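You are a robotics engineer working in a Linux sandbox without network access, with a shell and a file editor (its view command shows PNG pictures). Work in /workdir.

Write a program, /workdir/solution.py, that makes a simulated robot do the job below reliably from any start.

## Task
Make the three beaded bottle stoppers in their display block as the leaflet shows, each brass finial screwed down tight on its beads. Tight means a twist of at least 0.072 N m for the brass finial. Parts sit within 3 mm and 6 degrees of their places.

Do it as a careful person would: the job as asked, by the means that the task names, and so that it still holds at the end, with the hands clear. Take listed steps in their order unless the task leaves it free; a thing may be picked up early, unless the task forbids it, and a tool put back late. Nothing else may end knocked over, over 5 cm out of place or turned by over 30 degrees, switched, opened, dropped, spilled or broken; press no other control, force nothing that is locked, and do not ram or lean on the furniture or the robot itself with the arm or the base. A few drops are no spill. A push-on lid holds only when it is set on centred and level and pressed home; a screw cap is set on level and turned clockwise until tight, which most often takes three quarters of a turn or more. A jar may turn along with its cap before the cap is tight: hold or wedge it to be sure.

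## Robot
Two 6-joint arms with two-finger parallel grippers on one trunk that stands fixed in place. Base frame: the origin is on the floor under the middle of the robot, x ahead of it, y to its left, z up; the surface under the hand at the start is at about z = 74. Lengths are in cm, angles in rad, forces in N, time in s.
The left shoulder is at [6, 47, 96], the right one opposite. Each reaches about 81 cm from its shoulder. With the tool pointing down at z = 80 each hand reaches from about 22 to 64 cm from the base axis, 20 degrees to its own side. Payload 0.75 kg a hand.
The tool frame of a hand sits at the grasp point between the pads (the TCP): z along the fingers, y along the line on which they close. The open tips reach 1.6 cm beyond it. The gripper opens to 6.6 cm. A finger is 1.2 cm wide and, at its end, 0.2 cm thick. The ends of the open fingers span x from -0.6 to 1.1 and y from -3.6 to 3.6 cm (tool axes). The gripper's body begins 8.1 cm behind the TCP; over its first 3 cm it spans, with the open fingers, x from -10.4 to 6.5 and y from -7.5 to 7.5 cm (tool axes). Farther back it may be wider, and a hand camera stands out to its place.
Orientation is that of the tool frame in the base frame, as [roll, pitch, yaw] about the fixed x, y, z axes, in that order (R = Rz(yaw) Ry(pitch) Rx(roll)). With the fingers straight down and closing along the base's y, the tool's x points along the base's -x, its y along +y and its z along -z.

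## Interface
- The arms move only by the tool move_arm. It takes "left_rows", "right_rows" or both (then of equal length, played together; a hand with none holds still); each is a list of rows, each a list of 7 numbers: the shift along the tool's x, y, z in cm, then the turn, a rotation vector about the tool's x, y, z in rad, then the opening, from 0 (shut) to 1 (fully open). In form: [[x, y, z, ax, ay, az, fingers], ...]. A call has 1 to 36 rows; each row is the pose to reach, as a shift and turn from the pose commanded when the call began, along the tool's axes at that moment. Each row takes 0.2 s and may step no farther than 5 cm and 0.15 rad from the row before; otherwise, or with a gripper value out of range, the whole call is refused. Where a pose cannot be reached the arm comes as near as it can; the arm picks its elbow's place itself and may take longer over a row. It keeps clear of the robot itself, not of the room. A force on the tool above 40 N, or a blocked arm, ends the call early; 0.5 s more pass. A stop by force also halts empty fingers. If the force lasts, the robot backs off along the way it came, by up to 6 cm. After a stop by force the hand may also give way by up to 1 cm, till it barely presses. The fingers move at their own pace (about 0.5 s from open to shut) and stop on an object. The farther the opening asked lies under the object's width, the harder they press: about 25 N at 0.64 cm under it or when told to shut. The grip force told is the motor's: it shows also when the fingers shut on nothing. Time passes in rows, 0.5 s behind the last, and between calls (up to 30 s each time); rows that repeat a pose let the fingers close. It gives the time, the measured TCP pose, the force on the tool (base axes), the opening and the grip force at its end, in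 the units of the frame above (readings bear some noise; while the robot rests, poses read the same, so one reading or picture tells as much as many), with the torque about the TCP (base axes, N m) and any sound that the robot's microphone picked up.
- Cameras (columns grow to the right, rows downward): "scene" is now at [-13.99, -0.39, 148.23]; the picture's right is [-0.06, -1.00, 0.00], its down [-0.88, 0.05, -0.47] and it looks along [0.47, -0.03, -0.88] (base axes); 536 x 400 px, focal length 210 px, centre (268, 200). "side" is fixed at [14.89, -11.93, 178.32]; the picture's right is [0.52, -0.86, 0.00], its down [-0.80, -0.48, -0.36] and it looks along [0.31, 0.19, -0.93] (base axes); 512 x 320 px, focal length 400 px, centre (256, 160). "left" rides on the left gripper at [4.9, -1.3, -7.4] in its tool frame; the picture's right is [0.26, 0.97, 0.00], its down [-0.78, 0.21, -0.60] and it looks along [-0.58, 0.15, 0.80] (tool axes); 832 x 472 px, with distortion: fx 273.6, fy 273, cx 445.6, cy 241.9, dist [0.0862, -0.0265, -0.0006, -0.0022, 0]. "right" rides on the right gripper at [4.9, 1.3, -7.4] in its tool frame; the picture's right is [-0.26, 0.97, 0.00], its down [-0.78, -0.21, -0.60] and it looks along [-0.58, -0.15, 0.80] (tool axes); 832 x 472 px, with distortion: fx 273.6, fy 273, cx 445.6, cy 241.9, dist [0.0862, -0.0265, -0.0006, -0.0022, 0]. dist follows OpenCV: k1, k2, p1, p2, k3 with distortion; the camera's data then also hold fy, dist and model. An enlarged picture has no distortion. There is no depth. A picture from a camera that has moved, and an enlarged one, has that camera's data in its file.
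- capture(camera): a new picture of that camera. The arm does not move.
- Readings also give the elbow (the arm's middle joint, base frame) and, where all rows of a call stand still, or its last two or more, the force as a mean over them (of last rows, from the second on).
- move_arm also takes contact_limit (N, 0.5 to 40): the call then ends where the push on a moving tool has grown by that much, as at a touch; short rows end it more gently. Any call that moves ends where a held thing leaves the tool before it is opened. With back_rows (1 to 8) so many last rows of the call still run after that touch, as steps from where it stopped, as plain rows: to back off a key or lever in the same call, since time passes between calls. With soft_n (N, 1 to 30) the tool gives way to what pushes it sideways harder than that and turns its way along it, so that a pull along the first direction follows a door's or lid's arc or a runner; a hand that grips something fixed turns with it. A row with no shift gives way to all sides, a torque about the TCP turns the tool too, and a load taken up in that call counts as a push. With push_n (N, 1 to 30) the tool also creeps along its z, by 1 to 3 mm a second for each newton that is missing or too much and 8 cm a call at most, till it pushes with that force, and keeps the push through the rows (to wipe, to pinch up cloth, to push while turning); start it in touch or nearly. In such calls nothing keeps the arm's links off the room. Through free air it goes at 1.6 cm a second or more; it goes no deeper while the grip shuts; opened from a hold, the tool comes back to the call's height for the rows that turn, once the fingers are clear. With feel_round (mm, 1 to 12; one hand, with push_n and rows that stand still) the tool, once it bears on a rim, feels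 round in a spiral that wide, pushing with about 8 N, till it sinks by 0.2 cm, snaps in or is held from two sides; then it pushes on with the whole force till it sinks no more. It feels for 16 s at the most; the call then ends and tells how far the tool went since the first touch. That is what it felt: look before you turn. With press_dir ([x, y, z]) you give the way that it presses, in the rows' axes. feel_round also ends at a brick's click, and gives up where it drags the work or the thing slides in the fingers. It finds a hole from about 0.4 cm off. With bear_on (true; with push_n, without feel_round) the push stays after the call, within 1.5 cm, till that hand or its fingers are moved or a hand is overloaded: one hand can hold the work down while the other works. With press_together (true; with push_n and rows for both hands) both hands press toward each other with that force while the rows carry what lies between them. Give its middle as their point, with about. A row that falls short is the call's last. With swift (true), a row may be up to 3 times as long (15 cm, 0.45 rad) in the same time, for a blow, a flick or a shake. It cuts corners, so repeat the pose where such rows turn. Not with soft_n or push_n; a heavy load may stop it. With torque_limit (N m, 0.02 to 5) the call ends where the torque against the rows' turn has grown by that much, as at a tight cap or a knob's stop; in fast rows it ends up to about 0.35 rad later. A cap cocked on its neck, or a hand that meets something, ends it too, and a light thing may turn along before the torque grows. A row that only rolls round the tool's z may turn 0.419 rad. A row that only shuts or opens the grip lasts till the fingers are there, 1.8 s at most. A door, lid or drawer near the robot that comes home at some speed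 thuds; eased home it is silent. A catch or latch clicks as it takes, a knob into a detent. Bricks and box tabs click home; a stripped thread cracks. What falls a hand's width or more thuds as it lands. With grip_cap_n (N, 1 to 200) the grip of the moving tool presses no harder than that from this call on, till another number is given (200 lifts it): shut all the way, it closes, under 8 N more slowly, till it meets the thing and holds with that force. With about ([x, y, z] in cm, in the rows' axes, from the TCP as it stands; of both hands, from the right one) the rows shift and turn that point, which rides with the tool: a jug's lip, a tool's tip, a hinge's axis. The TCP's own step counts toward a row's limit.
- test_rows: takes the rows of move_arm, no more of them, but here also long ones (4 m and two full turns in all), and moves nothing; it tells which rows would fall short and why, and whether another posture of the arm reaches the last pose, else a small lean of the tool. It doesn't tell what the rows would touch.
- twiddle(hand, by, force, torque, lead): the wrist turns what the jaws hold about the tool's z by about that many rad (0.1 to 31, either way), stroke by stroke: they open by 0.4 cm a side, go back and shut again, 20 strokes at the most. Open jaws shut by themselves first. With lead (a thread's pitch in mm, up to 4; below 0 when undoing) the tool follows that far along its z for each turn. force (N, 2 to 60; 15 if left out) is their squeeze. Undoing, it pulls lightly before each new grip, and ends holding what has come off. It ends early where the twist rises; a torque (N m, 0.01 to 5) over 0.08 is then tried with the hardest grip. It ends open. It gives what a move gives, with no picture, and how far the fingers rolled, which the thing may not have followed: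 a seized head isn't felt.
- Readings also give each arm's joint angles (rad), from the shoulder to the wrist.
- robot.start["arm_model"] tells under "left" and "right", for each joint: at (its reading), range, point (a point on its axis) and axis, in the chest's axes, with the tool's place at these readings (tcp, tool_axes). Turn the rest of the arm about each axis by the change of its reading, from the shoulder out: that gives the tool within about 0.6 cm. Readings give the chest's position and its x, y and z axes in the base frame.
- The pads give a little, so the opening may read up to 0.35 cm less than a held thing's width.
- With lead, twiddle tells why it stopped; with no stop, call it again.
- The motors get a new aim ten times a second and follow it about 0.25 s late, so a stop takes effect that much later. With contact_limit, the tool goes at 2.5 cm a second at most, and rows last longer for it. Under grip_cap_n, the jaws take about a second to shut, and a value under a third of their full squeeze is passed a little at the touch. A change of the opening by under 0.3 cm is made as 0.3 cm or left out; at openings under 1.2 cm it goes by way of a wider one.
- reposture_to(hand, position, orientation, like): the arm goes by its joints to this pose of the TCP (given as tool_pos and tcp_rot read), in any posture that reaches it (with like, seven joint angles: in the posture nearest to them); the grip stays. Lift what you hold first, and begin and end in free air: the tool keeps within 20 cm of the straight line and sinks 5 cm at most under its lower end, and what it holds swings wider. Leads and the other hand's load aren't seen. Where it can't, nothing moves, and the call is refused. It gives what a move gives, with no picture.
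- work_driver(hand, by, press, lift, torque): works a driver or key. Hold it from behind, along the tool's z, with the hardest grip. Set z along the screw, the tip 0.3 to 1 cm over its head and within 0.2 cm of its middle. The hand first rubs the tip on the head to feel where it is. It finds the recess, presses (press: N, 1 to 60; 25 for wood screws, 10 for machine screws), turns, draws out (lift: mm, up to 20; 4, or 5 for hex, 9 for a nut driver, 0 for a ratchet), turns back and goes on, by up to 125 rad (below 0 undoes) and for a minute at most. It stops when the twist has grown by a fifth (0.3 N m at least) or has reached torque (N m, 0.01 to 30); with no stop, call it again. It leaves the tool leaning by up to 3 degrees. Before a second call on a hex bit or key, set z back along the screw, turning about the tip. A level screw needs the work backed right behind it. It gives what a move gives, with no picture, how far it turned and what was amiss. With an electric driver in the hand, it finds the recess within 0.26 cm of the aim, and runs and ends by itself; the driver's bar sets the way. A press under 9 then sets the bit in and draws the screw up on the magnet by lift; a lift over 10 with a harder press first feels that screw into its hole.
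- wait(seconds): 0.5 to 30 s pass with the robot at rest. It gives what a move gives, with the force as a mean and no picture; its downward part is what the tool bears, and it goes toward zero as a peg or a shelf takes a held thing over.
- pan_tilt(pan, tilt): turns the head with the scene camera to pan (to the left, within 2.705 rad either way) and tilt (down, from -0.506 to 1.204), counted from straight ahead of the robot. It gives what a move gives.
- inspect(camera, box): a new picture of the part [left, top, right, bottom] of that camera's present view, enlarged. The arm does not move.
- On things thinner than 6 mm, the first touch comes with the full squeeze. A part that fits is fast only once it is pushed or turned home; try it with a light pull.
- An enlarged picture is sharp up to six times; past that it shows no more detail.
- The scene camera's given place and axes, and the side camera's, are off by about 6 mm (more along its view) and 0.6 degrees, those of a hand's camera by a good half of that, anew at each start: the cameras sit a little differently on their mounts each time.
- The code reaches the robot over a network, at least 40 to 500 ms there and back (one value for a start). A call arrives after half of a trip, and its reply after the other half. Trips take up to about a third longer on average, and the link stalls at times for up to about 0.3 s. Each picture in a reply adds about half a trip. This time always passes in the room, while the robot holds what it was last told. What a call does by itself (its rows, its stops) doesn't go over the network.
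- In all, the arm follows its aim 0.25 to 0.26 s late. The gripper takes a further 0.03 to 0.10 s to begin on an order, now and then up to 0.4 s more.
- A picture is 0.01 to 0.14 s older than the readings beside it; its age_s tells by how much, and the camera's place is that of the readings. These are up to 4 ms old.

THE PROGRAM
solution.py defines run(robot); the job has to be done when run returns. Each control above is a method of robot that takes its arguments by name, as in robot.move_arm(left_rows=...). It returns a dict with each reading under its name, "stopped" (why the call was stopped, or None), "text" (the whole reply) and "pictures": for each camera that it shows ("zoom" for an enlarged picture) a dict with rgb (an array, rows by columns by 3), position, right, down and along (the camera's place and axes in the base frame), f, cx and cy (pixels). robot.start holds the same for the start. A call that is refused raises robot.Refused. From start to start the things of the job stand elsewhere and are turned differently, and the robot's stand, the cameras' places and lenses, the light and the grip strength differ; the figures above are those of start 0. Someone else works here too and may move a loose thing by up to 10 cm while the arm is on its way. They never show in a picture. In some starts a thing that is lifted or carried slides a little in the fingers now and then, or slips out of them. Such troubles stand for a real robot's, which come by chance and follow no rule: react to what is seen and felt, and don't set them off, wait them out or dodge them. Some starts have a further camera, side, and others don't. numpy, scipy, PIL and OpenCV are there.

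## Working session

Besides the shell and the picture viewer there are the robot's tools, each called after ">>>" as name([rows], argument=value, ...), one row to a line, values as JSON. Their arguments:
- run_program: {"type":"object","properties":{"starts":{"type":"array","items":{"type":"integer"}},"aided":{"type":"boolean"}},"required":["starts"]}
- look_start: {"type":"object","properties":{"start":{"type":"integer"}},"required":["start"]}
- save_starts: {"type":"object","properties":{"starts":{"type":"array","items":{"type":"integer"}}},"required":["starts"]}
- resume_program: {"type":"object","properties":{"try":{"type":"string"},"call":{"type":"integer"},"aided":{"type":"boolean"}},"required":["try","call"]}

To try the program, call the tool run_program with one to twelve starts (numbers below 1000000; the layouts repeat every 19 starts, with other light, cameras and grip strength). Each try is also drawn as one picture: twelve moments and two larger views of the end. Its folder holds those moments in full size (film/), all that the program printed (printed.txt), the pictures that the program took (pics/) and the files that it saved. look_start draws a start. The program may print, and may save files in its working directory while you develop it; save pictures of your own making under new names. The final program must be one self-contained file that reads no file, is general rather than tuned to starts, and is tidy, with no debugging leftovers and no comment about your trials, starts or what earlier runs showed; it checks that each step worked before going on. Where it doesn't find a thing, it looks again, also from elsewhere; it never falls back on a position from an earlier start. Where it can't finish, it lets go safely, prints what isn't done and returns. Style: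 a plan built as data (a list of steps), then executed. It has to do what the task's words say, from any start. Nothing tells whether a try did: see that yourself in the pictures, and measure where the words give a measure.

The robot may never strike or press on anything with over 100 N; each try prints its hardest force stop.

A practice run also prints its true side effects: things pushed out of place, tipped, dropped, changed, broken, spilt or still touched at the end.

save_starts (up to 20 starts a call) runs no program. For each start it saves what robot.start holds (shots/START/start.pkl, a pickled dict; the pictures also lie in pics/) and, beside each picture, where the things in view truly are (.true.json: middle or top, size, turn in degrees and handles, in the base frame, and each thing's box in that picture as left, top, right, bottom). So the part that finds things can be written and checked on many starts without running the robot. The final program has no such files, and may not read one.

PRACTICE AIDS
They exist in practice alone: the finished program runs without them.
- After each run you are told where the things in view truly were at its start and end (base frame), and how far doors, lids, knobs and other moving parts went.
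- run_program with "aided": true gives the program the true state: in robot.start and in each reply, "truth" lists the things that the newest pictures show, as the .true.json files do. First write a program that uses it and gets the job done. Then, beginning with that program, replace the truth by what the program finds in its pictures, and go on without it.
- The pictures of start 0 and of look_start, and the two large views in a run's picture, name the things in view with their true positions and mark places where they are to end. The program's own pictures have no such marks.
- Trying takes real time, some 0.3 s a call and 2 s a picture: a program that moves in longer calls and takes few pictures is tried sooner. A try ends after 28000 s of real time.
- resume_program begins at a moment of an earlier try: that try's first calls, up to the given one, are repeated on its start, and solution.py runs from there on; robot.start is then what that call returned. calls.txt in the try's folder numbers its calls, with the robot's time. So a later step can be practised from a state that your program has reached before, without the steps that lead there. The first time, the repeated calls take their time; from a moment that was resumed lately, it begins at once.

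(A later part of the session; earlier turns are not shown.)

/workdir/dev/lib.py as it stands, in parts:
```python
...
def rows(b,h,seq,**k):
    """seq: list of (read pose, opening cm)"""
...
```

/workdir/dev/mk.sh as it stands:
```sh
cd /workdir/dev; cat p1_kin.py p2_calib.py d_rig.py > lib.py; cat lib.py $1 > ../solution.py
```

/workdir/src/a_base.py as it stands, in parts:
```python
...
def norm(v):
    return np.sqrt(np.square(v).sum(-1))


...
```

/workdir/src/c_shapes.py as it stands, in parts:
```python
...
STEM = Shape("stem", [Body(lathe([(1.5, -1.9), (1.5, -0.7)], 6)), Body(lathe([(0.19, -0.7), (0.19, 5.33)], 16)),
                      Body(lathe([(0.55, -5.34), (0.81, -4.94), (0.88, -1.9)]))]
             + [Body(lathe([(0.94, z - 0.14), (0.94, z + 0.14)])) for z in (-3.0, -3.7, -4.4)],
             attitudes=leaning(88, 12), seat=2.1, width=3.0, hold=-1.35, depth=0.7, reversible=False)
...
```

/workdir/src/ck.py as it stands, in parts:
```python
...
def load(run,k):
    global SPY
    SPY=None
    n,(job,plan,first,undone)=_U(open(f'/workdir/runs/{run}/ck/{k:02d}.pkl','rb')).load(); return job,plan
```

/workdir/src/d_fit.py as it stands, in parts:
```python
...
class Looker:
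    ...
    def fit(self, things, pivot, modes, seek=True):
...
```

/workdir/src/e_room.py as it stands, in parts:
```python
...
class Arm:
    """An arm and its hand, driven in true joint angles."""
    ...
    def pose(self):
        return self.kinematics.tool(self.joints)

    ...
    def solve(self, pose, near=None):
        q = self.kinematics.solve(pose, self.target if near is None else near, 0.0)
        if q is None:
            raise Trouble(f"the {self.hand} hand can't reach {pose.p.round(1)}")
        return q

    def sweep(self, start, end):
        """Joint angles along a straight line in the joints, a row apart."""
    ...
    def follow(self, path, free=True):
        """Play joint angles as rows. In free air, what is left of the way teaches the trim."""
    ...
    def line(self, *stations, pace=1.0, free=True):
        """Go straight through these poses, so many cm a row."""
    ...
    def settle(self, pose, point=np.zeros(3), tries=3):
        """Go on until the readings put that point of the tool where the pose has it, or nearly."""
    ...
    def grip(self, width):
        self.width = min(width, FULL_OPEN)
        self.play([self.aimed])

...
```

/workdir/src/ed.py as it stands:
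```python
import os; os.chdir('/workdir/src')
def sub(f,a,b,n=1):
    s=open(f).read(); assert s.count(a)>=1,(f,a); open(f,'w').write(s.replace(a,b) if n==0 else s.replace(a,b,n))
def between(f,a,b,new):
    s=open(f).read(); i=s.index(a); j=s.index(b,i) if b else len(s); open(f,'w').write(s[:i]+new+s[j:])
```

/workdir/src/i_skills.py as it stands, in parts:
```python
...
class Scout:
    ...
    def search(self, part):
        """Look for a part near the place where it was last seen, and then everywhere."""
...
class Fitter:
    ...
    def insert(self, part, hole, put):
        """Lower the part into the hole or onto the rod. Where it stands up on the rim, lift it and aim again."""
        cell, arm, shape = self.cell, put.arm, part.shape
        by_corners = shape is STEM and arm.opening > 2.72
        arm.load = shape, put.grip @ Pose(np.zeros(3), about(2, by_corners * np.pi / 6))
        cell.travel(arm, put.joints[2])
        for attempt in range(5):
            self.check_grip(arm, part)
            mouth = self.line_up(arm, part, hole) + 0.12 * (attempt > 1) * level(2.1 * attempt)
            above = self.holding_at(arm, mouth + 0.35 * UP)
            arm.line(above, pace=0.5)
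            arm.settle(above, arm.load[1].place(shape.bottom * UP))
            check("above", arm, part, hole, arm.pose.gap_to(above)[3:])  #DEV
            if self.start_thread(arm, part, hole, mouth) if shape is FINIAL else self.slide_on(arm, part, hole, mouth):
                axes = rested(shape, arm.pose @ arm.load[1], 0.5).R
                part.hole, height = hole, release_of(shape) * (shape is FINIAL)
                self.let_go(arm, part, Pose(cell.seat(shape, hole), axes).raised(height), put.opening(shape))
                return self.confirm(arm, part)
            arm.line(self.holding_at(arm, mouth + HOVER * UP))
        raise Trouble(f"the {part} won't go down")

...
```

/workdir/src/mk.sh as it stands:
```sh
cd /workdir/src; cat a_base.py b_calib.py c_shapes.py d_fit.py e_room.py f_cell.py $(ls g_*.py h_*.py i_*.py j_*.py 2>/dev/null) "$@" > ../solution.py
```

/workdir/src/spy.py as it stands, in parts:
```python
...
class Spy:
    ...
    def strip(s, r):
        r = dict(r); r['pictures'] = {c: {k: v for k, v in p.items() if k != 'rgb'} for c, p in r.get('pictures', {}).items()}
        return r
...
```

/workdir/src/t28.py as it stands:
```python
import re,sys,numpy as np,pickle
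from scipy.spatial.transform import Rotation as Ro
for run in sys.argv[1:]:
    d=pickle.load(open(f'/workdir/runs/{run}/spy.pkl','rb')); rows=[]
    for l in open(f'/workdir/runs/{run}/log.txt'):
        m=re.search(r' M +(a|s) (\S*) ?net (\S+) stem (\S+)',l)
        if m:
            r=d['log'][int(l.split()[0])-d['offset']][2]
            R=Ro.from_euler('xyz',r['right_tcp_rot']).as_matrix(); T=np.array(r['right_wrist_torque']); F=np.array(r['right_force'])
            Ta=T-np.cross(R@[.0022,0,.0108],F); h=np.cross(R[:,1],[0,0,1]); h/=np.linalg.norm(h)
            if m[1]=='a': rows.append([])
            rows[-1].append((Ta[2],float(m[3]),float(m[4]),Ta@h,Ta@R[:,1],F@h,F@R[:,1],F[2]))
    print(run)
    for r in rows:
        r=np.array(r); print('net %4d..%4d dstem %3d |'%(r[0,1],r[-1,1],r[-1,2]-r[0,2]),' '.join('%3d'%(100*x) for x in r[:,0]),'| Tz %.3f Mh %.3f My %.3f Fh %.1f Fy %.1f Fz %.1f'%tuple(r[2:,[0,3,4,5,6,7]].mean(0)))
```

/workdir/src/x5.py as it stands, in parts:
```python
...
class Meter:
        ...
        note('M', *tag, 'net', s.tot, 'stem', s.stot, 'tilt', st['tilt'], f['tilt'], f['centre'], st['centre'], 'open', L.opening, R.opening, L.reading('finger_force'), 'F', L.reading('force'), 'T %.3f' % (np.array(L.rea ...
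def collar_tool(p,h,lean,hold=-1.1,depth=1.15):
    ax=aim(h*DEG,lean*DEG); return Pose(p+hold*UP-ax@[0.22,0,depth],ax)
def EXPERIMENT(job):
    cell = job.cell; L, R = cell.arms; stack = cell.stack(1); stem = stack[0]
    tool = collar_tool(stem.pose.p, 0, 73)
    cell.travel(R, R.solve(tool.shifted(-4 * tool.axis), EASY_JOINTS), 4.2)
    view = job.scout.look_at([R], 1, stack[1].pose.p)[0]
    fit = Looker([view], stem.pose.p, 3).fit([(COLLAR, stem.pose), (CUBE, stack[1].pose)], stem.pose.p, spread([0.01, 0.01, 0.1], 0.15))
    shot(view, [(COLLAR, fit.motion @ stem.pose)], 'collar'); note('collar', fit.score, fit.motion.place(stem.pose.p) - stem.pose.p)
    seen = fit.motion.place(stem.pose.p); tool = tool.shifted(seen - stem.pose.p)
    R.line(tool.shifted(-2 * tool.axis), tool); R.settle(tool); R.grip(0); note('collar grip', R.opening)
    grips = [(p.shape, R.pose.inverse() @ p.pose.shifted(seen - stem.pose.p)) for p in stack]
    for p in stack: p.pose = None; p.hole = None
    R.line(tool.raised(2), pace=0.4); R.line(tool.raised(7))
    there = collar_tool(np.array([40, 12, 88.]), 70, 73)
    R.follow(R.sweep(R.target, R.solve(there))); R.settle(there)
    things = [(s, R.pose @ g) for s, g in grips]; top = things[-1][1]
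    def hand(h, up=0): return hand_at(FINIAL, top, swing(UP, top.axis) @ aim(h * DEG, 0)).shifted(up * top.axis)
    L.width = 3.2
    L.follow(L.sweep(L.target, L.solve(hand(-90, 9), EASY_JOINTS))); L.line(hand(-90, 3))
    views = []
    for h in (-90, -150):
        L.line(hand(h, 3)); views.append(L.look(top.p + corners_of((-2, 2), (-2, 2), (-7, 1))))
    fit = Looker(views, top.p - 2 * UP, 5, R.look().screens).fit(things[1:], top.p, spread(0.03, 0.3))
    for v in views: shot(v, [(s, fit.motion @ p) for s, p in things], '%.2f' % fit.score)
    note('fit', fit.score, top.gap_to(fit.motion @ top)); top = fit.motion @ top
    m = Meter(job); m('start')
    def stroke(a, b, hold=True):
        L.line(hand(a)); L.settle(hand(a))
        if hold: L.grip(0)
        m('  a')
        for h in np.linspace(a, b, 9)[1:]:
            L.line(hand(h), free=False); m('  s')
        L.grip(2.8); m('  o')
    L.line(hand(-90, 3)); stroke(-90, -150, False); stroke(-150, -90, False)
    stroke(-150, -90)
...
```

View /tmp/m.png

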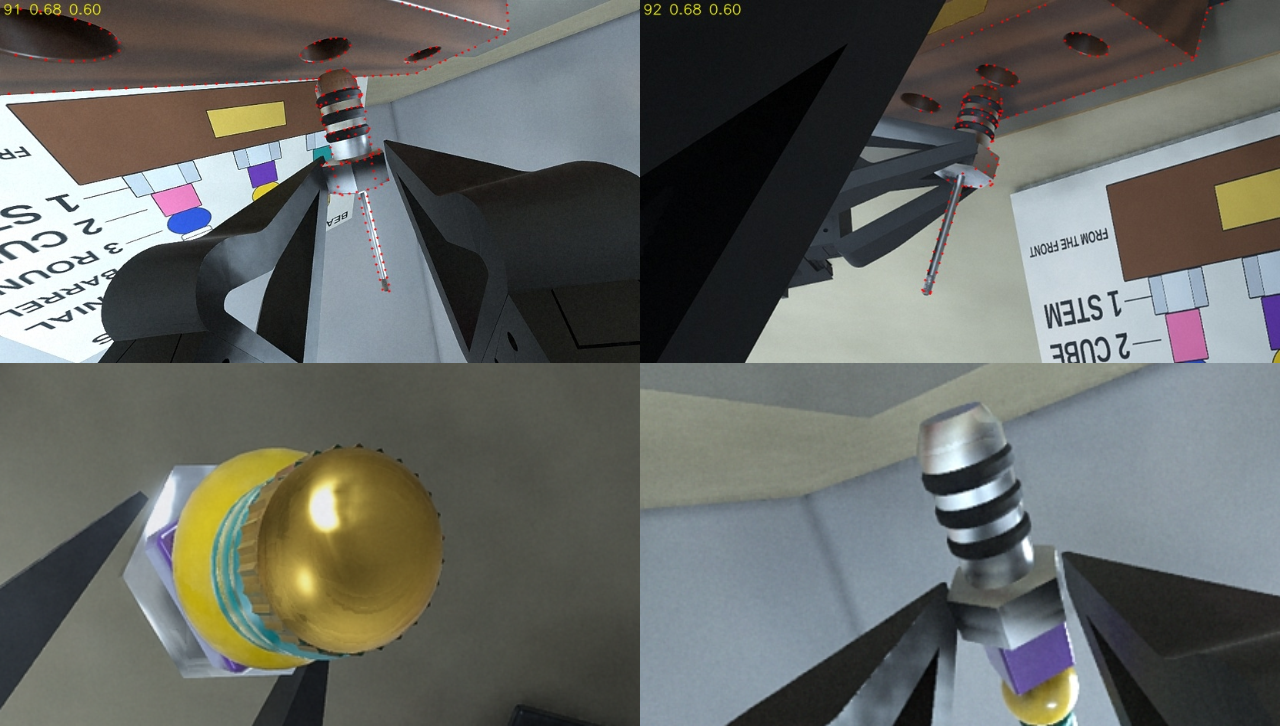

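```bash
cd /workdir/src; python3 - <<'E'
exec(open('/workdir/src/ed.py').read())
sub('i_skills.py','by_corners = shape is STEM and arm.opening > 2.72','by_corners = shape is STEM and arm.opening < 2.72')
sub('x5.py','tool = collar_tool(stem.pose.p, 0, 73)','tool = collar_tool(stem.pose.p, 30, 72)')
sub('x5.py','hold=-1.1,depth=1.15','hold=-1.12,depth=0.95')
sub('x5.py','''    R.follow(R.sweep(R.target, R.solve(there))); R.settle(there)''','''    Arm.STRIDE = Arm.STRIDE / 3; R.follow(R.sweep(R.target, R.solve(there))); R.settle(there); Arm.STRIDE = Arm.STRIDE * 3''')
sub('x5.py','70, 73)','70, 72)')
sub('x5.py',"    m = Meter(job); m('start')","    m = Meter(job); m('start')\n    if fit.score < 0.35: return")
E
sh mk.sh spy.py x5.py
```

```text
(no output)
```

>>> resume_program(try="023_start42", call=407, aided=true)

```text
start 42: the program ran to its end; ended at 1035 s after 228 calls; force stops 0; side effects: stopper stem is still touched; picture: runs/033_start42/film.png
truly, at the start (base frame, cm): stopper stem middle [52.1, -23.0, 76.5], turned -90.0 degrees; teal cube bead middle [40.7, 33.7, 76.1], turned -94.0 degrees; white round bead middle [30.8, 39.3, 74.9], turned 24.0 degrees; pink barrel bead middle [32.9, 12.8, 76.1], turned 70.0 degrees; stopper stem middle [52.1, -29.2, 76.5], turned -90.0 degrees; purple cube bead middle [47.6, 10.6, 76.1], turned 60.0 degrees; yellow round bead middle [43.6, 10.6, 76.1], turned -89.0 degrees; teal barrel bead middle [38.9, 7.8, 76.1], turned -10.0 degrees; stopper stem middle [52.1, -35.4, 76.5], turned -90.0 degrees; pink cube bead middle [44.1, 1.9, 76.1], turned -32.0 degrees; blue round bead middle [44.6, 19.5, 76.1], turned 39.0 degrees; white barrel bead middle [25.7, -3.5, 74.9], turned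 -150.0 degrees; brass finial middle [32.8, -33.4, 76.1], turned -172.0 degrees; brass finial middle [53.0, -39.1, 76.1], turned 180.0 degrees; brass finial middle [34.8, -8.7, 76.1], turned -100.0 degrees; beige project board middle [45.5, -4.0, 75.1], turned -90.0 degrees
truly, at the end (base frame, cm): stopper stem middle [52.1, -23.0, 76.5], turned -90.0 degrees; teal cube bead middle [40.7, 33.7, 76.1], turned -94.0 degrees; white round bead middle [30.8, 39.3, 74.9], turned 24.0 degrees; pink barrel bead middle [32.9, 12.8, 76.1], turned 70.0 degrees; stopper stem middle [39.8, 12.0, 88.6], turned 11.0 degrees; purple cube bead middle [39.8, 12.0, 88.8], turned -170.0 degrees; yellow round bead middle [39.8, 12.0, 90.6], turned -47.0 degrees; teal barrel bead middle [39.8, 11.9, 92.4], turned 39.0 degrees; stopper stem middle [52.1, -35.4, 76.5], turned -90.0 degrees; pink cube bead middle [44.1, 1.9, 76.1], turned -32.0 degrees; blue round bead middle [44.6, 19.5, 76.1], turned 39.0 degrees; white barrel bead middle [25.7, -3.5, 74.9], turned -150.0 degrees; brass finial middle [39.8, 11.9, 94.1], turned 13.0 degrees; brass finial middle [53.0, -39.1, 76.1], turned 180.0 degrees; brass finial middle [34.8, -8.7, 76.1], turned -100.0 degrees; beige project board middle [45.5, -4.0, 75.1], turned -90.0 degrees
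```

```bash
cd /workdir/runs/033_start42; head -5 log.txt | cut -c1-200; cat > /workdir/src/t30.py <<'E'
import re,sys
row=[]
for l in open(sys.argv[1]+'/log.txt'):
    m=re.search(r' M +(\w+) net (\S+) stem (\S+) tilt (\d+).*open (\S+) (\S+) (\S+) F (\[.*?\]) T (\S+)',l)
    if not m:
        if '!!' in l: print(l.strip()[:150])
        continue
    if m[1]=='a': row=[]; head='open %s/%s f %s tilt %s'%(m[5],m[6],m[7],m[4])
    if m[1] in 'as': row.append('%d:%d'%(float(m[2]),round(1000*float(m[9]))))
    if m[1]=='o': print(head,' '.join(row),'stem',m[3])
E
python3 /workdir/src/t30.py .
```

```text
 409  721.7 collar 0.8037645535517801 [-0.27 -0.12 -0.15]
 411  724.8 collar grip 2.52
 423  746.5 fit 0.6437852505722369 [ 0.01 -0.01  0.02  0.04  0.07  0.02]
 423  746.5 M start net 0 stem 0 tilt 0 0 [40.0, 11.8, 93.6] [40.0, 11.9, 88.0] open 3.2 2.52 0.1 F [5.0, -4.9, 1.1] T -0.020 TR -0.07
 425  751.9 M   a net 0.0 stem 0.0 tilt 0 0 [40.0, 11.8, 93.6] [39.9, 11.8, 88.0] open 3.2 2.52 0.1 F [0.3, -0.7, 1.6] T 0.001 TR 0.0
open 3.2/2.52 f 0.1 tilt 0 0:1 0:-11 0:-20 0:21 0:11 0:0 0:-9 0:-39 0:20 stem 0.0
open 2.81/2.52 f 0.0 tilt 0 0:11 0:-29 0:-19 0:19 0:0 0:-11 0:-1 0:9 0:39 stem 0.0
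open 1.48/2.52 f 33.1 tilt 0 0:2 -7:10 -15:39 -22:20 -29:20 -37:31 -45:-19 -52:50 -60:11 stem 0.0
open 1.48/2.52 f 33.0 tilt 1 -60:-1 -52:-59 -44:-39 -37:-63 -29:2 -22:-2 -14:-78 -7:-68 1:-88 stem 0.0
open 1.4/2.52 f 32.9 tilt 1 1:-2 8:-90 16:-39 23:-49 31:-81 38:-51 46:-70 53:-30 60:-120 stem 0.0
open 1.46/2.52 f 33.0 tilt 0 61:22 61:1 64:-118 71:-58 79:-90 86:-100 93:-110 100:-121 108:-160 stem 0.0
open 1.48/2.52 f 32.0 tilt 0 107:19 108:41 109:-109 116:-79 124:-110 131:-98 138:-111 145:-111 153:-111 stem 0.0
open 1.48/2.52 f 32.7 tilt 0 153:-10 153:2 153:-101 158:-191 165:-200 172:-239 178:-270 186:-259 193:-271 stem 0.0
open 1.43/2.52 f 32.9 tilt 1 192:50 193:-109 197:-138 205:-130 212:-142 219:-170 226:-180 233:-181 241:-179 stem 0.0
open 1.46/2.52 f 32.7 tilt 1 241:9 241:-11 242:-191 249:-171 256:-211 262:-171 270:-159 277:-149 284:-151 stem 0.0
open 1.46/2.52 f 33.1 tilt 1 284:21 285:-21 285:-199 285:-239 285:-200 286:-149 286:-42 286:38 286:-179 stem 0.0
open 1.46/2.52 f 33.2 tilt 1 286:41 285:28 286:-150 292:-250 292:-280 292:-201 292:-121 292:-51 292:-1 stem 0.0
open 1.61/2.52 f 33.2 tilt 1 292:20 292:-10 292:41 292:18 292:-91 292:-232 292:-100 292:-160 292:70 stem 0.0
open 1.48/2.52 f 33.1 tilt 1 292:81 292:0 292:-78 292:-260 292:-289 292:-198 292:-110 292:-31 292:-21 stem 0.0
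open 1.48/2.52 f 32.5 tilt 1 292:20 292:-41 292:-52 292:-262 292:-279 292:-182 292:-152 292:-52 292:-43 stem 0.0
open 1.4/2.52 f 33.7 tilt 1 291:-21 292:287 291:218 291:118 291:90 291:-1 290:128 290:278 286:93 stem -1.0
open 1.4/2.52 f 33.3 tilt 0 286:-59 286:208 285:269 285:177 285:141 285:18 285:-20 285:228 285:268 stem -1.0
open 1.64/2.52 f 32.9 tilt 0 285:42 285:190 285:69 285:50 285:90 284:311 284:230 284:151 284:168 stem -1.0
```

```bash
cd /workdir/runs/023_start42; python3 - <<'E'
import pickle
d=pickle.load(open('spy.pkl','rb')); last=None
for i,(n,k,r) in enumerate(d['log']):
    T=[t for t in r.get('truth',[]) if abs(t['centre'][0]-51.9)<.6 and abs(t['centre'][1]+4.1)<.6 and t['centre'][2]>79.5]
    s=[(t['name'].split()[1][:4],t['centre'][2],t['yaw']) for t in T]
    if s!=last and s and (i<200 or i%12==0): print(i,n,s)
    last=s
print(T[0])
E
```

```text
90 move_arm [('stem', 85.7, -46.0)]
93 move_arm [('stem', 85.1, -46.0)]
95 move_arm [('stem', 85.2, -46.0)]
98 move_arm [('stem', 84.0, -46.0)]
99 move_arm [('stem', 82.1, -46.0)]
100 move_arm [('stem', 81.5, -46.0)]
118 move_arm [('stem', 81.5, -46.0), ('cube', 89.0, 132.0)]
119 inspect [('stem', 81.5, -46.0), ('cube', 88.9, 132.0)]
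121 move_arm [('stem', 81.5, -46.0), ('cube', 87.9, 132.0)]
125 move_arm [('stem', 81.5, -46.0), ('cube', 88.3, 132.0)]
126 move_arm [('stem', 81.5, -46.0), ('cube', 87.0, 132.0)]
127 move_arm [('stem', 81.5, -46.0), ('cube', 82.2, 132.0)]
128 move_arm [('stem', 81.5, -46.0), ('cube', 81.7, 132.0)]
141 move_arm [('stem', 81.5, -46.0), ('cube', 81.7, 132.0), ('roun', 88.8, -105.0)]
144 move_arm [('stem', 81.5, -46.0), ('cube', 81.7, 132.0), ('roun', 88.2, -105.0)]
145 move_arm [('stem', 81.5, -46.0), ('cube', 81.7, 132.0), ('roun', 88.1, -105.0)]
147 move_arm [('stem', 81.5, -46.0), ('cube', 81.7, 132.0), ('roun', 88.2, -105.0)]
148 move_arm [('stem', 81.5, -46.0), ('cube', 81.7, 132.0), ('roun', 88.1, -105.0)]
149 move_arm [('stem', 81.5, -46.0), ('cube', 81.7, 132.0), ('roun', 86.8, -105.0)]
150 move_arm [('stem', 81.5, -45.0), ('cube', 81.7, 132.0), ('roun', 83.7, -105.0)]
151 move_arm [('stem', 81.5, -45.0), ('cube', 81.7, 132.0), ('roun', 83.5, -105.0)]
161 move_arm [('stem', 81.5, -45.0), ('cube', 81.7, 132.0), ('roun', 83.5, -105.0), ('barr', 89.0, -25.0)]
163 inspect [('stem', 81.5, -45.0), ('cube', 81.7, 132.0), ('roun', 83.5, -105.0), ('barr', 89.0, -24.0)]
164 move_arm [('stem', 81.5, -45.0), ('cube', 81.7, 132.0), ('roun', 83.5, -105.0), ('barr', 88.1, -25.0)]
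166 move_arm [('stem', 81.5, -45.0), ('cube', 81.7, 132.0), ('roun', 83.5, -105.0), ('barr', 88.2, -24.0)]
167 move_arm [('stem', 81.5, -45.0), ('cube', 81.7, 132.0), ('roun', 83.5, -105.0), ('barr', 88.1, -24.0)]
168 move_arm [('stem', 81.5, -45.0), ('cube', 81.7, 132.0), ('roun', 83.5, -105.0), ('barr', 88.0, -24.0)]
169 move_arm [('stem', 81.5, -45.0), ('cube', 81.7, 132.0), ('roun', 83.5, -105.0), ('barr', 87.0, -24.0)]
170 move_arm [('stem', 81.5, -45.0), ('cube', 81.7, 132.0), ('roun', 83.5, -105.0), ('barr', 85.6, -24.0)]
171 move_arm [('stem', 81.5, -45.0), ('cube', 81.7, 132.0), ('roun', 83.5, -105.0), ('barr', 85.3, -24.0)]
181 move_arm [('stem', 81.5, -45.0), ('cube', 81.7, 132.0), ('roun', 83.5, -105.0), ('barr', 85.3, -24.0), ('fini', 88.6, -156.0)]
184 move_arm [('stem', 81.5, -45.0), ('cube', 81.7, 132.0), ('roun', 83.5, -105.0), ('barr', 85.3, -24.0), ('fini', 87.9, -156.0)]
188 move_arm [('stem', 81.5, -45.0), ('cube', 81.7, 132.0), ('roun', 83.5, -105.0), ('barr', 85.3, -24.0), ('fini', 88.2, -156.0)]
189 move_arm [('stem', 81.5, -47.0), ('cube', 81.7, 132.0), ('roun', 83.5, -106.0), ('barr', 85.3, -26.0), ('fini', 87.5, -157.0)]
192 move_arm [('stem', 81.5, -52.0), ('cube', 81.7, 127.0), ('roun', 83.5, -111.0), ('barr', 85.3, -31.0), ('fini', 87.5, 143.0)]
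216 move_arm [('stem', 81.5, -142.0), ('cube', 81.7, 38.0), ('roun', 83.5, 160.0), ('barr', 85.3, -120.0), ('fini', 87.5, 21.0)]
264 move_arm [('stem', 81.5, -120.0), ('cube', 81.7, 60.0), ('roun', 83.5, -177.0), ('barr', 85.3, -93.0), ('fini', 87.3, -101.0)]
324 move_arm [('stem', 81.5, -67.0), ('cube', 81.7, 113.0), ('roun', 83.5, -123.0), ('barr', 85.3, -37.0), ('fini', 87.2, 18.0)]
348 move_arm [('stem', 81.5, 116.0), ('cube', 81.7, -64.0), ('roun', 83.5, 59.0), ('barr', 85.3, 145.0), ('fini', 87.2, -102.0)]
384 move_arm [('stem', 81.5, 169.0), ('cube', 81.7, -11.0), ('roun', 83.5, 112.0), ('barr', 85.3, -161.0), ('fini', 87.1, 17.0)]
396 move_arm [('stem', 81.5, 71.0), ('cube', 81.7, -109.0), ('roun', 83.5, 14.0), ('barr', 85.3, 101.0), ('fini', 87.1, 16.0)]
{'name': 'stopper stem', 'centre': [51.9, -4.1, 81.5], 'size': [3.0, 2.6, 10.7], 'yaw': -30.0, 'tilt': 0, 'foot_top_z': [76.1, 86.8]}
```

```bash
cd /workdir/runs; ls -d 02[4-9]* 03*; for r in 026 029; do echo == $r; grep -h " M " ${r}_start42/log.txt | grep -v "   [as] " | python3 -c "
import sys,re
o=[]
for l in sys.stdin:
    m=re.search(r' M (.*?) net (\S+) stem (\S+) tilt (\d+).*open (\S+) (\S+) F (\[.*?\])',l)
    o.append('%s n%d s%d t%s'%(m[1].replace('end ',''),float(m[2]),float(m[3]),m[4]))
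print(' | '.join(o))"; done; grep -n "def EXPERIMENT" -A12 026_start42/solution.py 029_start42/solution.py | cut -c1-190
```

```text
024_start42
025_start42
026_start42
027_start42
028_start42
029_start42
030_start42
031_start42
032_start42
033_start42
== 026
start [ 0.69 -0.73 -0.  ] n0 s0 t0 | (22, 3) n20 s22 t2 | (22, 3) n22 s60 t2 | (22, 5) n38 s86 t2 | (22, 5) n41 s126 t3 | (22, 7) n47 s164 t4 | (22, 7) n51 s202 t4 | (22, 9) n94 s207 t5 | (22, 9) n94 s248 t4 | (22, 9) n94 s296 t5 | (22, 11) n94 s302 t4 | (22, 11) n129 s301 t4 | (22, 11) n177 s303 t4 | (22, 11) n207 s319 t4 | (200, 11) n207 s364 t5 | (200, 11) n238 s378 t4 | (200, 11) n238 s423 t4 | (200, 13) n238 s437 t5 | (200, 13) n275 s433 t5 | (200, 13) n320 s434 t5 | (200, 15) n321 s470 t4 | (200, 15) n322 s513 t4 | (200, 15) n321 s556 t4
== 029
start n0 s0 t0 | 4 0 n29 s9 t3 | 4 0 n42 s39 t3 | 7 0.4 n83 s42 t3 | 7 0.4 n107 s61 t4 | 7 0.4 n106 s105 t4 | 7 0.7 n151 s106 t4 | 7 0.7 n151 s149 t4 | 7 0.7 n195 s151 t4 | 9 0.2 n195 s190 t4 | 9 0.2 n227 s206 t4 | 9 0.2 n227 s249 t4 | 9 0.5 n269 s254 t4 | 9 0.5 n270 s294 t4 | 9 0.5 n313 s299 t4 | 9 0.8 n314 s339 t4 | 9 0.8 n314 s379 t4 | 9 0.8 n321 s421 t4 | 11 0.2 n321 s465 t4 | 11 0.2 n321 s510 t4
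026_start42/solution.py:2078:def EXPERIMENT(job):
026_start42/solution.py-2079-    t = job.turner; t.come_to(1); m = Meter(job, 1); m('start', t.swing.aside)
026_start42/solution.py-2080-    t.widths[FINIAL] = 1.48
026_start42/solution.py-2081-    for cap, w in [(22, 3), (22, 3), (22, 5), (22, 5), (22, 7), (22, 7), (22, 9), (22, 9), (22, 9), (22, 11), (22, 11), (22, 11), (22, 11), (200, 11), (200, 11),
026_start42/solution.py-2082-        EXTRA['grip_cap_n'] = cap
026_start42/solution.py-2083-        wstroke(t, m, 45 * DEG, w * DEG, (cap, w))
026_start42/solution.py-2084-    t.watch(1, [t.swing.arm, job.cell.other(t.swing.arm)])
--
029_start42/solution.py:2086:def EXPERIMENT(job):
029_start42/solution.py-2087-    t = job.turner; t.come_to(1); m = Meter(job, 1); m('start')
029_start42/solution.py-2088-    t.widths[FINIAL] = 1.48
029_start42/solution.py-2089-    for a, z in [(4, 0), (4, 0), (7, .4), (7, .4), (7, .4), (7, .7), (7, .7), (7, .7), (9, .2), (9, .2), (9, .2), (9, .5), (9, .5), (9, .5), (9, .8), (9, .8), (9
029_start42/solution.py-2090-        wstroke(t, m, 45 * DEG, (a * DEG, z))
029_start42/solution.py-2091-    t.watch(1, [t.swing.arm, job.cell.other(t.swing.arm)])
```

```bash
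cd /workdir/src; python3 - <<'E'
exec(open('/workdir/src/ed.py').read())
between('x5.py',"    def stroke(a, b",None,'''    def true_top(): return np.array(min([t for t in SPY.last['truth'] if 'finial' in t['name']], key=lambda t: norm(np.array(t['centre']) - L.pose.p))['centre'])
    offset = top.p - true_top()
    def stroke(a, b, hold=True):
        top.p = true_top() + offset
        L.line(hand(a)); L.settle(hand(a))
        if hold: L.grip(0)
        m('  a')
        for h in np.linspace(a, b, 9)[1:]:
            L.line(hand(h), free=False); m('  s')
        L.grip(2.8); m('  o')
    L.line(hand(-90, 3))
    for n in (3, -4, 5, -4, 3):
        for _ in range(abs(n)): stroke(*(-90, -150)[::np.sign(n)])
''')
E
sh mk.sh spy.py x5.py
```

```text
(no output)
```

>>> resume_program(try="023_start42", call=407, aided=true)

```text
start 42: the program ran to its end; ended at 1060 s after 250 calls; force stops 0; side effects: stopper stem is still touched; picture: runs/034_start42/film.png
truly, at the start (base frame, cm): stopper stem middle [52.1, -23.0, 76.5], turned -90.0 degrees; teal cube bead middle [40.7, 33.7, 76.1], turned -94.0 degrees; white round bead middle [30.8, 39.3, 74.9], turned 24.0 degrees; pink barrel bead middle [32.9, 12.8, 76.1], turned 70.0 degrees; stopper stem middle [52.1, -29.2, 76.5], turned -90.0 degrees; purple cube bead middle [47.6, 10.6, 76.1], turned 60.0 degrees; yellow round bead middle [43.6, 10.6, 76.1], turned -89.0 degrees; teal barrel bead middle [38.9, 7.8, 76.1], turned -10.0 degrees; stopper stem middle [52.1, -35.4, 76.5], turned -90.0 degrees; pink cube bead middle [44.1, 1.9, 76.1], turned -32.0 degrees; blue round bead middle [44.6, 19.5, 76.1], turned 39.0 degrees; white barrel bead middle [25.7, -3.5, 74.9], turned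 -150.0 degrees; brass finial middle [32.8, -33.4, 76.1], turned -172.0 degrees; brass finial middle [53.0, -39.1, 76.1], turned 180.0 degrees; brass finial middle [34.8, -8.7, 76.1], turned -100.0 degrees; beige project board middle [45.5, -4.0, 75.1], turned -90.0 degrees
truly, at the end (base frame, cm): stopper stem middle [52.1, -23.0, 76.5], turned -90.0 degrees; teal cube bead middle [40.7, 33.7, 76.1], turned -94.0 degrees; white round bead middle [30.8, 39.3, 74.9], turned 24.0 degrees; pink barrel bead middle [32.9, 12.8, 76.1], turned 70.0 degrees; stopper stem middle [40.0, 11.8, 88.7], turned 10.0 degrees; purple cube bead middle [40.0, 11.8, 88.9], turned -169.0 degrees; yellow round bead middle [40.0, 11.7, 90.7], turned -47.0 degrees; teal barrel bead middle [40.0, 11.6, 92.5], turned 40.0 degrees; stopper stem middle [52.1, -35.4, 76.5], turned -90.0 degrees; pink cube bead middle [44.1, 1.9, 76.1], turned -32.0 degrees; blue round bead middle [44.6, 19.5, 76.1], turned 39.0 degrees; white barrel bead middle [25.7, -3.5, 74.9], turned -150.0 degrees; brass finial middle [39.9, 11.6, 94.2], turned -133.0 degrees; brass finial middle [53.0, -39.1, 76.1], turned 180.0 degrees; brass finial middle [34.8, -8.7, 76.1], turned -100.0 degrees; beige project board middle [45.5, -4.0, 75.1], turned -90.0 degrees
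```

```bash
cd /workdir/runs/034_start42; python3 /workdir/src/t30.py .
```

```text
open 1.43/2.52 f 33.6 tilt 0 1:-39 8:-49 16:-49 23:-69 31:-60 38:-74 45:-119 51:-81 60:-93 stem 0.0
open 1.48/2.52 f 33.2 tilt 1 60:-70 61:49 65:-69 72:-108 79:-121 86:-118 93:-99 100:-157 107:-98 stem 0.0
open 1.48/2.52 f 33.0 tilt 1 108:9 108:-69 109:-169 115:-158 121:-159 127:-178 134:-168 141:-178 147:-191 stem 0.0
open 1.43/2.52 f 32.9 tilt 0 148:-31 148:143 143:197 136:158 128:171 121:143 113:148 106:141 98:90 stem 0.0
open 1.48/2.52 f 33.2 tilt 1 98:-9 98:80 93:103 85:80 78:90 70:99 63:50 55:83 48:50 stem 0.0
open 1.48/2.52 f 32.6 tilt 1 48:-41 40:69 33:99 26:19 18:11 11:21 3:33 -4:70 -11:41 stem 0.0
open 1.48/2.52 f 33.2 tilt 2 -12:37 -19:49 -27:0 -34:9 -42:-31 -49:19 -57:12 -64:48 -72:31 stem 0.0
open 1.48/2.52 f 33.0 tilt 2 -73:-21 -66:-29 -58:-9 -51:11 -43:-39 -36:-18 -29:-18 -21:22 -14:-17 stem 0.0
open 1.48/2.52 f 32.7 tilt 1 -14:0 -6:-8 1:-29 9:-57 16:-48 24:-68 31:-48 39:-78 46:-128 stem 0.0
open 1.43/2.52 f 33.0 tilt 1 46:31 53:-73 60:-40 68:-59 75:-90 82:-110 90:-130 97:-141 105:-153 stem 0.0
open 1.48/2.52 f 32.8 tilt 1 105:8 105:-99 108:-128 115:-168 121:-141 128:-147 135:-142 142:-197 148:-241 stem 0.0
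open 1.46/2.52 f 33.4 tilt 1 148:-30 148:-77 149:-181 155:-247 161:-242 169:-238 176:-249 179:-219 179:-188 stem 0.0
open 1.48/2.52 f 32.7 tilt 1 179:-21 179:90 179:72 178:172 175:220 168:231 160:181 153:189 145:128 stem 0.0
open 1.46/2.52 f 32.7 tilt 1 145:-18 145:32 142:180 135:138 128:142 120:142 113:108 107:239 107:208 stem 0.0
open 1.43/2.52 f 33.7 tilt 2 106:20 107:170 107:232 106:202 106:123 106:62 106:60 106:171 105:181 stem -1.0
open 1.46/2.52 f 33.2 tilt 3 105:0 103:122 96:113 88:100 81:128 74:88 67:129 58:108 51:69 stem -1.0
open 1.43/2.52 f 32.4 tilt 3 51:39 54:-158 59:-181 63:-231 64:-218 64:-168 64:-77 64:-98 65:-117 stem -1.0
open 1.48/2.52 f 33.7 tilt 3 65:10 65:-49 65:-98 65:-179 66:-198 66:-178 67:-118 67:-107 67:-117 stem -1.0
open 1.48/2.52 f 32.5 tilt 2 67:8 67:-81 67:-88 67:-188 68:-198 68:-208 69:-127 69:-118 69:-57 stem 0.0
```

```bash
cd /workdir/runs; cat > /workdir/src/t31.py <<'E'
import re,sys,numpy as np,pickle
from scipy.spatial.transform import Rotation as Ro
np.set_printoptions(precision=2,suppress=True,linewidth=200)
for run in sys.argv[1:]:
    d=pickle.load(open(f'/workdir/runs/{run}/spy.pkl','rb')); rows=[]
    for l in open(f'/workdir/runs/{run}/log.txt'):
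        m=re.search(r' M +(a|s) net (\S+) stem (\S+) tilt (\d+) (\d+) (\[.*?\]) (\[.*?\])',l)
        if m:
            r=d['log'][int(l.split()[0])-d['offset']][2]
            R=Ro.from_euler('xyz',r['left_tcp_rot']).as_matrix(); T=np.array(r['left_wrist_torque']); F=np.array(r['left_force'])
            if m[1]=='a': rows.append([])
            rows[-1].append(np.r_[float(m[2]),T@R[:,2],F,T[:2],r['right_force'],np.degrees(np.arctan2(R[1,1],R[0,1])),np.array(r['left_tool_pos'])-eval(m[6]),eval(m[6])[2]-eval(m[7])[2]])
    print(run)
    for r in rows:
        r=np.array(r); a=r[3:].mean(0); print('net %4d..%4d T %5.2f'%(r[0,0],r[-1,0],a[1]),'FL',a[2:5].round(0),'M',a[5:7],'FR',a[7:10].round(0),'turn %.0f'%(r[-1,10]-r[0,10]),'rel',a[11:14],'len %.2f'%a[14])
E
python3 /workdir/src/t31.py 033_start42 034_start42
```

```text
033_start42
net    0..   0 T  0.00 FL [ 3. -3.  0.] M [0.02 0.05] FR [ 0.  1. -2.] turn -60 rel [-0.03 -0.27  0.72] len 5.60
net    0..   0 T  0.01 FL [-2.  2. -1.] M [-0.04 -0.04] FR [ 0.  1. -2.] turn 60 rel [ 0.11 -0.38  0.94] len 5.60
net    0.. -60 T  0.02 FL [-2.  2.  0.] M [0.05 0.01] FR [ 0. -1. -1.] turn 60 rel [-0.07 -0.22  0.76] len 5.60
net  -60..   1 T -0.05 FL [ 2. -3.  2.] M [0.03 0.01] FR [ 0.  0. -3.] turn -60 rel [-0.15 -0.23  0.72] len 5.58
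net    1..  60 T -0.07 FL [ 2. -3.  2.] M [-0.08  0.11] FR [ 0.  0. -3.] turn -59 rel [-0.15 -0.26  0.72] len 5.60
net   61.. 108 T -0.11 FL [ 2. -3.  1.] M [-0.03  0.04] FR [ 1.  1. -2.] turn -59 rel [-0.2  -0.3   0.77] len 5.53
net  107.. 153 T -0.10 FL [ 2. -3.  1.] M [-0.04  0.03] FR [ 1.  1. -2.] turn -59 rel [-0.21 -0.32  0.74] len 5.55
net  153.. 193 T -0.24 FL [ 2. -3.  1.] M [-0.02  0.01] FR [ 0.  1. -3.] turn -58 rel [-0.15 -0.26  0.73] len 5.58
net  192.. 241 T -0.16 FL [ 2. -3.  1.] M [-0.03 -0.01] FR [-0.  1. -2.] turn -59 rel [-0.24 -0.31  0.71] len 5.58
net  241.. 284 T -0.17 FL [ 2. -3.  1.] M [-0.04 -0.04] FR [ 0.  0. -3.] turn -59 rel [-0.24 -0.34  0.77] len 5.50
net  284.. 286 T -0.13 FL [ 2. -2.  2.] M [ 0.01 -0.02] FR [ 0.  1. -3.] turn -58 rel [-0.18 -0.29  0.77] len 5.53
net  286.. 292 T -0.15 FL [ 2. -2.  2.] M [ 0.   -0.06] FR [-0. -0. -3.] turn -60 rel [-0.12 -0.23  0.73] len 5.50
net  292.. 292 T -0.08 FL [ 1. -2.  0.] M [-0.05 -0.05] FR [ 1.  1. -2.] turn -61 rel [-0.42 -0.61  0.6 ] len 5.50
net  292.. 292 T -0.15 FL [ 3. -3.  2.] M [ 0.02 -0.01] FR [-0.  0. -4.] turn -60 rel [-0.16 -0.29  0.74] len 5.53
net  292.. 292 T -0.16 FL [ 1. -1.  1.] M [-0.07 -0.09] FR [ 0.  0. -2.] turn -60 rel [-0.17 -0.28  0.75] len 5.50
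net  291.. 286 T  0.12 FL [-3.  3. -0.] M [-0.02 -0.05] FR [ 0.  0. -2.] turn 59 rel [-0.1  -0.33  0.77] len 5.52
net  286.. 285 T  0.14 FL [-2.  2.  0.] M [-0.04 -0.09] FR [ 0. -0. -1.] turn 58 rel [-0.11 -0.27  0.72] len 5.58
net  285.. 284 T  0.17 FL [-0.  0.  0.] M [-0.    0.02] FR [ 0.  0. -2.] turn 59 rel [-0.15 -0.56  0.49] len 5.58
034_start42
net    1..  60 T -0.08 FL [ 2. -2.  1.] M [-0.05 -0.01] FR [ 1.  1. -3.] turn -60 rel [-0.22 -0.35  1.12] len 5.60
net   60.. 107 T -0.12 FL [ 2. -2.  1.] M [0.05 0.1 ] FR [ 1.  0. -3.] turn -59 rel [-0.2  -0.31  0.8 ] len 5.60
net  108.. 147 T -0.17 FL [ 3. -4.  2.] M [0.06 0.08] FR [ 1.  0. -3.] turn -59 rel [-0.21 -0.29  0.94] len 5.60
net  148..  98 T  0.14 FL [-2.  3.  0.] M [ 0.02 -0.03] FR [ 0. -0. -2.] turn 59 rel [-0.07 -0.14  1.12] len 5.60
net   98..  48 T  0.08 FL [-2.  3.  0.] M [ 0.04 -0.02] FR [ 0. -0. -1.] turn 59 rel [-0.09 -0.28  1.08] len 5.55
net   48.. -11 T  0.03 FL [-2.  2. -0.] M [ 0.04 -0.02] FR [ 0. -0. -1.] turn 60 rel [-0.09 -0.24  1.01] len 5.57
net  -12.. -72 T  0.01 FL [-2.  2.  0.] M [ 0.03 -0.1 ] FR [ 0. -0. -1.] turn 60 rel [-0.11 -0.29  1.19] len 5.57
net  -73.. -14 T -0.01 FL [ 2. -3.  0.] M [0.08 0.11] FR [ 1.  0. -1.] turn -60 rel [-0.25 -0.38  1.16] len 5.60
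net  -14..  46 T -0.07 FL [ 1. -3.  1.] M [0.09 0.11] FR [ 0.  0. -2.] turn -59 rel [-0.24 -0.37  1.  ] len 5.57
net   46.. 105 T -0.11 FL [ 2. -3.  1.] M [-0.05  0.07] FR [ 1.  0. -2.] turn -59 rel [-0.28 -0.39  1.17] len 5.60
net  105.. 148 T -0.17 FL [ 1. -2.  0.] M [0.01 0.05] FR [ 0.  0. -2.] turn -58 rel [-0.22 -0.34  0.96] len 5.58
net  148.. 179 T -0.23 FL [ 2. -3.  1.] M [0.04 0.06] FR [ 0.  0. -2.] turn -59 rel [-0.14 -0.24  0.97] len 5.58
net  179.. 145 T  0.19 FL [-3.  4.  0.] M [ 0.04 -0.01] FR [ 1. -1. -2.] turn 59 rel [-0.05 -0.14  1.13] len 5.53
net  145.. 107 T  0.16 FL [-3.  4. -1.] M [-0.01 -0.02] FR [ 0. -1. -0.] turn 59 rel [-0.08 -0.12  0.99] len 5.57
net  106.. 105 T  0.13 FL [-0.  0.  0.] M [0.03 0.1 ] FR [ 1. -0. -1.] turn 58 rel [-0.15 -0.33  1.1 ] len 5.58
net  105..  51 T  0.10 FL [-2.  3. -1.] M [-0.01 -0.11] FR [ 0. -1.  0.] turn 59 rel [-0.07 -0.17  1.11] len 5.53
net   51..  65 T -0.15 FL [ 3. -3.  1.] M [0.07 0.08] FR [ 0.  0. -2.] turn -59 rel [-0.2  -0.3   1.11] len 5.55
net   65..  67 T -0.15 FL [ 3. -4.  1.] M [0.1  0.12] FR [ 0.  1. -2.] turn -59 rel [-0.16 -0.3   0.99] len 5.58
net   67..  69 T -0.15 FL [ 3. -3.  1.] M [0.1 0.1] FR [ 0.  0. -2.] turn -59 rel [-0.14 -0.26  0.99] len 5.50
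```

```bash
cd /workdir/runs; python3 /workdir/src/t28.py 030_start42 031_start42 | cut -c1-150; python3 - <<'E'
import re,sys,numpy as np,pickle
from scipy.spatial.transform import Rotation as Ro
for run in ('026_start42','029_start42'):
    d=pickle.load(open(f'/workdir/runs/{run}/spy.pkl','rb')); o=[]
    for l in open(f'/workdir/runs/{run}/log.txt'):
        m=re.search(r' M (.*?) net (\S+) stem (\S+)',l)
        if m and 'start' not in l:
            r=d['log'][int(l.split()[0])-d['offset']][2]
            if 'right_force' not in r: continue
            R=Ro.from_euler('xyz',r['right_tcp_rot']).as_matrix(); T=np.array(r['right_wrist_torque']); F=np.array(r['right_force'])
            Ta=T-np.cross(R@[.0022,0,.0108],F)
            o.append('n%d s%d T%.2f o%.2f'%(float(m[2]),float(m[3]),Ta[2],r['right_opening']))
    print(run,' | '.join(o))
E
```

```text
030_start42
net -134.. -87 dstem  -4 |  -8   8  12   6   6   4   2   5   3  11 | Tz 0.065 Mh -0.110 My 0.005 Fh 0.2 Fy 0.4 Fz 4.7
net  -88.. -36 dstem  -6 |  -2   5   7   7   7   0   0   0   3   2 | Tz 0.034 Mh -0.035 My 0.022 Fh 0.8 Fy 0.6 Fz 5.1
net  -37..   7 dstem   1 |  -4  10   6   7   6   5   4   2   6   6 | Tz 0.057 Mh -0.121 My 0.031 Fh 0.5 Fy 0.1 Fz 3.3
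net    7..  41 dstem  10 |  -6   8   7  10   7   8   0   6   7   8 | Tz 0.072 Mh -0.086 My -0.010 Fh 1.1 Fy -0.6 Fz 3.4
net   40..  84 dstem   2 |  -4   9   7   9   7   4   0   3   4   4 | Tz 0.053 Mh -0.132 My -0.014 Fh 0.3 Fy -0.5 Fz 3.5
net   81.. 118 dstem   8 |  -4   7  14  11   5   3   4   5   4   2 | Tz 0.066 Mh -0.122 My 0.011 Fh 2.0 Fy 0.1 Fz 3.5
net  118.. 118 dstem  40 |  -8  18  12   7   7  10   8   7   5   6 | Tz 0.081 Mh -0.132 My 0.027 Fh 1.6 Fy 0.2 Fz 3.3
net  119.. 118 dstem  44 |  -6  18  13  10   4   3  11   9   2   2 | Tz 0.074 Mh -0.137 My 0.017 Fh 1.1 Fy -0.3 Fz 3.9
net  118.. 118 dstem  45 |  -9  11  11   9   8  -1   4   6   4   1 | Tz 0.057 Mh -0.084 My 0.000 Fh 0.3 Fy -0.5 Fz 3.2
net  118.. 161 dstem   2 |  -8  11  14  10   7   7   7   9   5   7 | Tz 0.088 Mh -0.149 My 0.035 Fh 0.5 Fy -0.4 Fz 2.9
net  160.. 204 dstem   1 |  -9  12   9  10   8   6   4   5   5  11 | Tz 0.075 Mh -0.108 My -0.009 Fh 2.7 Fy -0.3 Fz 2.5
net  205.. 248 dstem   2 |  -6  12  13  11  12   7   7   7   5   4 | Tz 0.089 Mh -0.135 My 0.011 Fh 2.4 Fy -0.2 Fz 3.0
net  248.. 248 dstem  44 |  -2  15  10  10  11   7   5   0   8   8 | Tz 0.078 Mh -0.127 My 0.018 Fh 2.3 Fy 0.1 Fz 4.5
net  248.. 283 dstem   9 |  -4  13  15   8   4   5   3   3  12   4 | Tz 0.074 Mh -0.106 My 0.017 Fh 1.9 Fy -0.3 Fz 3.1
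031_start42
net    0..   0 dstem   0 |  -5  -1   6   0  -1  -2   2   6   4   7 | Tz 0.031 Mh 0.056 My -0.013 Fh 0.1 Fy -1.3 Fz -0.3
net    0..   0 dstem   0 |   0  -2  -7  -4   0   0   3  -2  -2  -4 | Tz -0.022 Mh -0.070 My -0.000 Fh 0.8 Fy 1.4 Fz -0.5
net   -3.. -52 dstem   3 |  -3  -4  -3  -3  -4  -2  -1  -4  -4  -8 | Tz -0.043 Mh -0.047 My 0.017 Fh -5.4 Fy 1.2 Fz 7.3
net  -57..-104 dstem   1 |  -5  -5  -4  -3  -4   1  -3  -4  -2  -6 | Tz -0.036 Mh -0.032 My -0.007 Fh -8.4 Fy 1.1 Fz 9.1
net -105..-150 dstem   1 |  -4  -3  -6  -1   0   2  -5  -2  -5  -8 | Tz -0.033 Mh -0.048 My -0.042 Fh -5.3 Fy 1.2 Fz 8.2
net -149..-107 dstem   1 |  -6   7   8   4   0   2   0   4   8  11 | Tz 0.051 Mh -0.005 My -0.051 Fh -4.2 Fy -1.6 Fz 7.7
net -105.. -62 dstem   1 |   1   3   7   1   2   0   2   0   3  10 | Tz 0.034 Mh 0.033 My -0.071 Fh -5.2 Fy -1.7 Fz 8.2
net  -60.. -17 dstem   0 |   0   0   5   3   0   0   0   8   6   6 | Tz 0.038 Mh 0.007 My -0.040 Fh -6.0 Fy -1.7 Fz 8.2
net  -15..  27 dstem   2 |  -3   5   2   2   2  -4   5   2   9   6 | Tz 0.034 Mh 0.040 My -0.019 Fh -2.6 Fy -1.7 Fz 7.6
net   27..  63 dstem   4 |   8   9   7   3   5   9   6   6   7  13 | Tz 0.076 Mh -0.004 My -0.083 Fh -4.2 Fy -1.5 Fz 7.2
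net   64..  65 dstem  33 |   3  13   8   2   6   7   2  10  12   9 | Tz 0.074 Mh 0.013 My -0.043 Fh -3.6 Fy -1.6 Fz 7.2
net   65..  87 dstem   6 |   2  10  11   8   7   4   5  11  10  10 | Tz 0.087 Mh -0.015 My -0.088 Fh -4.3 Fy -1.8 Fz 7.0
net   86.. 116 dstem   0 |  -4   7   4   6   0   7   6   9   8  14 | Tz 0.073 Mh 0.018 My -0.043 Fh -4.5 Fy -1.8 Fz 8.0
net  116.. 148 dstem   5 |   0   5   8   8   1   0   1   8   9   8 | Tz 0.059 Mh 0.017 My -0.061 Fh -3.2 Fy -1.7 Fz 6.7
net  147.. 151 dstem  27 |  -2  10   7  15   9  10   3   9   5  10 | Tz 0.090 Mh 0.048 My 0.008 Fh -2.5 Fy -1.6 Fz 5.8
net  152.. 164 dstem   6 |   6   8  12   6   0   4   0   6  10   8 | Tz 0.059 Mh 0.037 My -0.103 Fh -4.5 Fy -1.7 Fz 8.3
net  164.. 166 dstem  24 |  -4   9  16  15   8   9   7   9   3   5 | Tz 0.094 Mh 0.045 My -0.058 Fh -2.7 Fy -1.6 Fz 6.5
net  166.. 183 dstem   2 |   7   6  10   6   0   1   5   4   7  10 | Tz 0.058 Mh 0.060 My -0.056 Fh -2.9 Fy -1.5 Fz 7.1
net  183.. 185 dstem  33 |  -3   5   9   8   6   7   4   8   8   9 | Tz 0.079 Mh 0.027 My -0.030 Fh -2.8 Fy -1.6 Fz 6.7
026_start42 n20 s22 T0.01 o1.48 | n22 s60 T-0.03 o1.48 | n38 s86 T0.06 o1.46 | n41 s126 T0.04 o1.48 | n47 s164 T0.02 o1.48 | n51 s202 T0.05 o1.48 | n94 s207 T0.05 o1.48 | n94 s248 T0.03 o1.51 | n94 s296 T0.00 o1.51 | n94 s302 T0.07 o1.51 | n129 s301 T0.10 o1.51 | n177 s303 T0.03 o1.51 | n207 s319 T0.02 o1.51 | n207 s364 T0.04 o1.48 | n238 s378 T0.07 o1.48 | n238 s423 T0.04 o1.48 | n238 s437 T-0.00 o1.53 | n275 s433 T0.10 o1.48 | n320 s434 T0.06 o1.51 | n321 s470 T0.03 o1.56 | n322 s513 T0.02 o1.56 | n321 s556 T0.09 o1.59
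029_start42 n29 s9 T0.03 o1.43 | n42 s39 T0.04 o1.46 | n83 s42 T0.03 o1.46 | n107 s61 T0.02 o1.46 | n106 s105 T0.05 o1.46 | n151 s106 T0.02 o1.46 | n151 s149 T0.00 o1.48 | n195 s151 T0.04 o1.48 | n195 s190 T0.11 o1.48 | n227 s206 T0.10 o1.48 | n227 s249 T0.04 o1.48 | n269 s254 T0.09 o1.46 | n270 s294 T-0.03 o1.48 | n313 s299 T0.03 o1.48 | n314 s339 T0.07 o1.48 | n314 s379 T0.09 o1.51 | n321 s421 T0.04 o1.48 | n321 s465 T0.09 o1.53 | n321 s510 T0.04 o1.48
```

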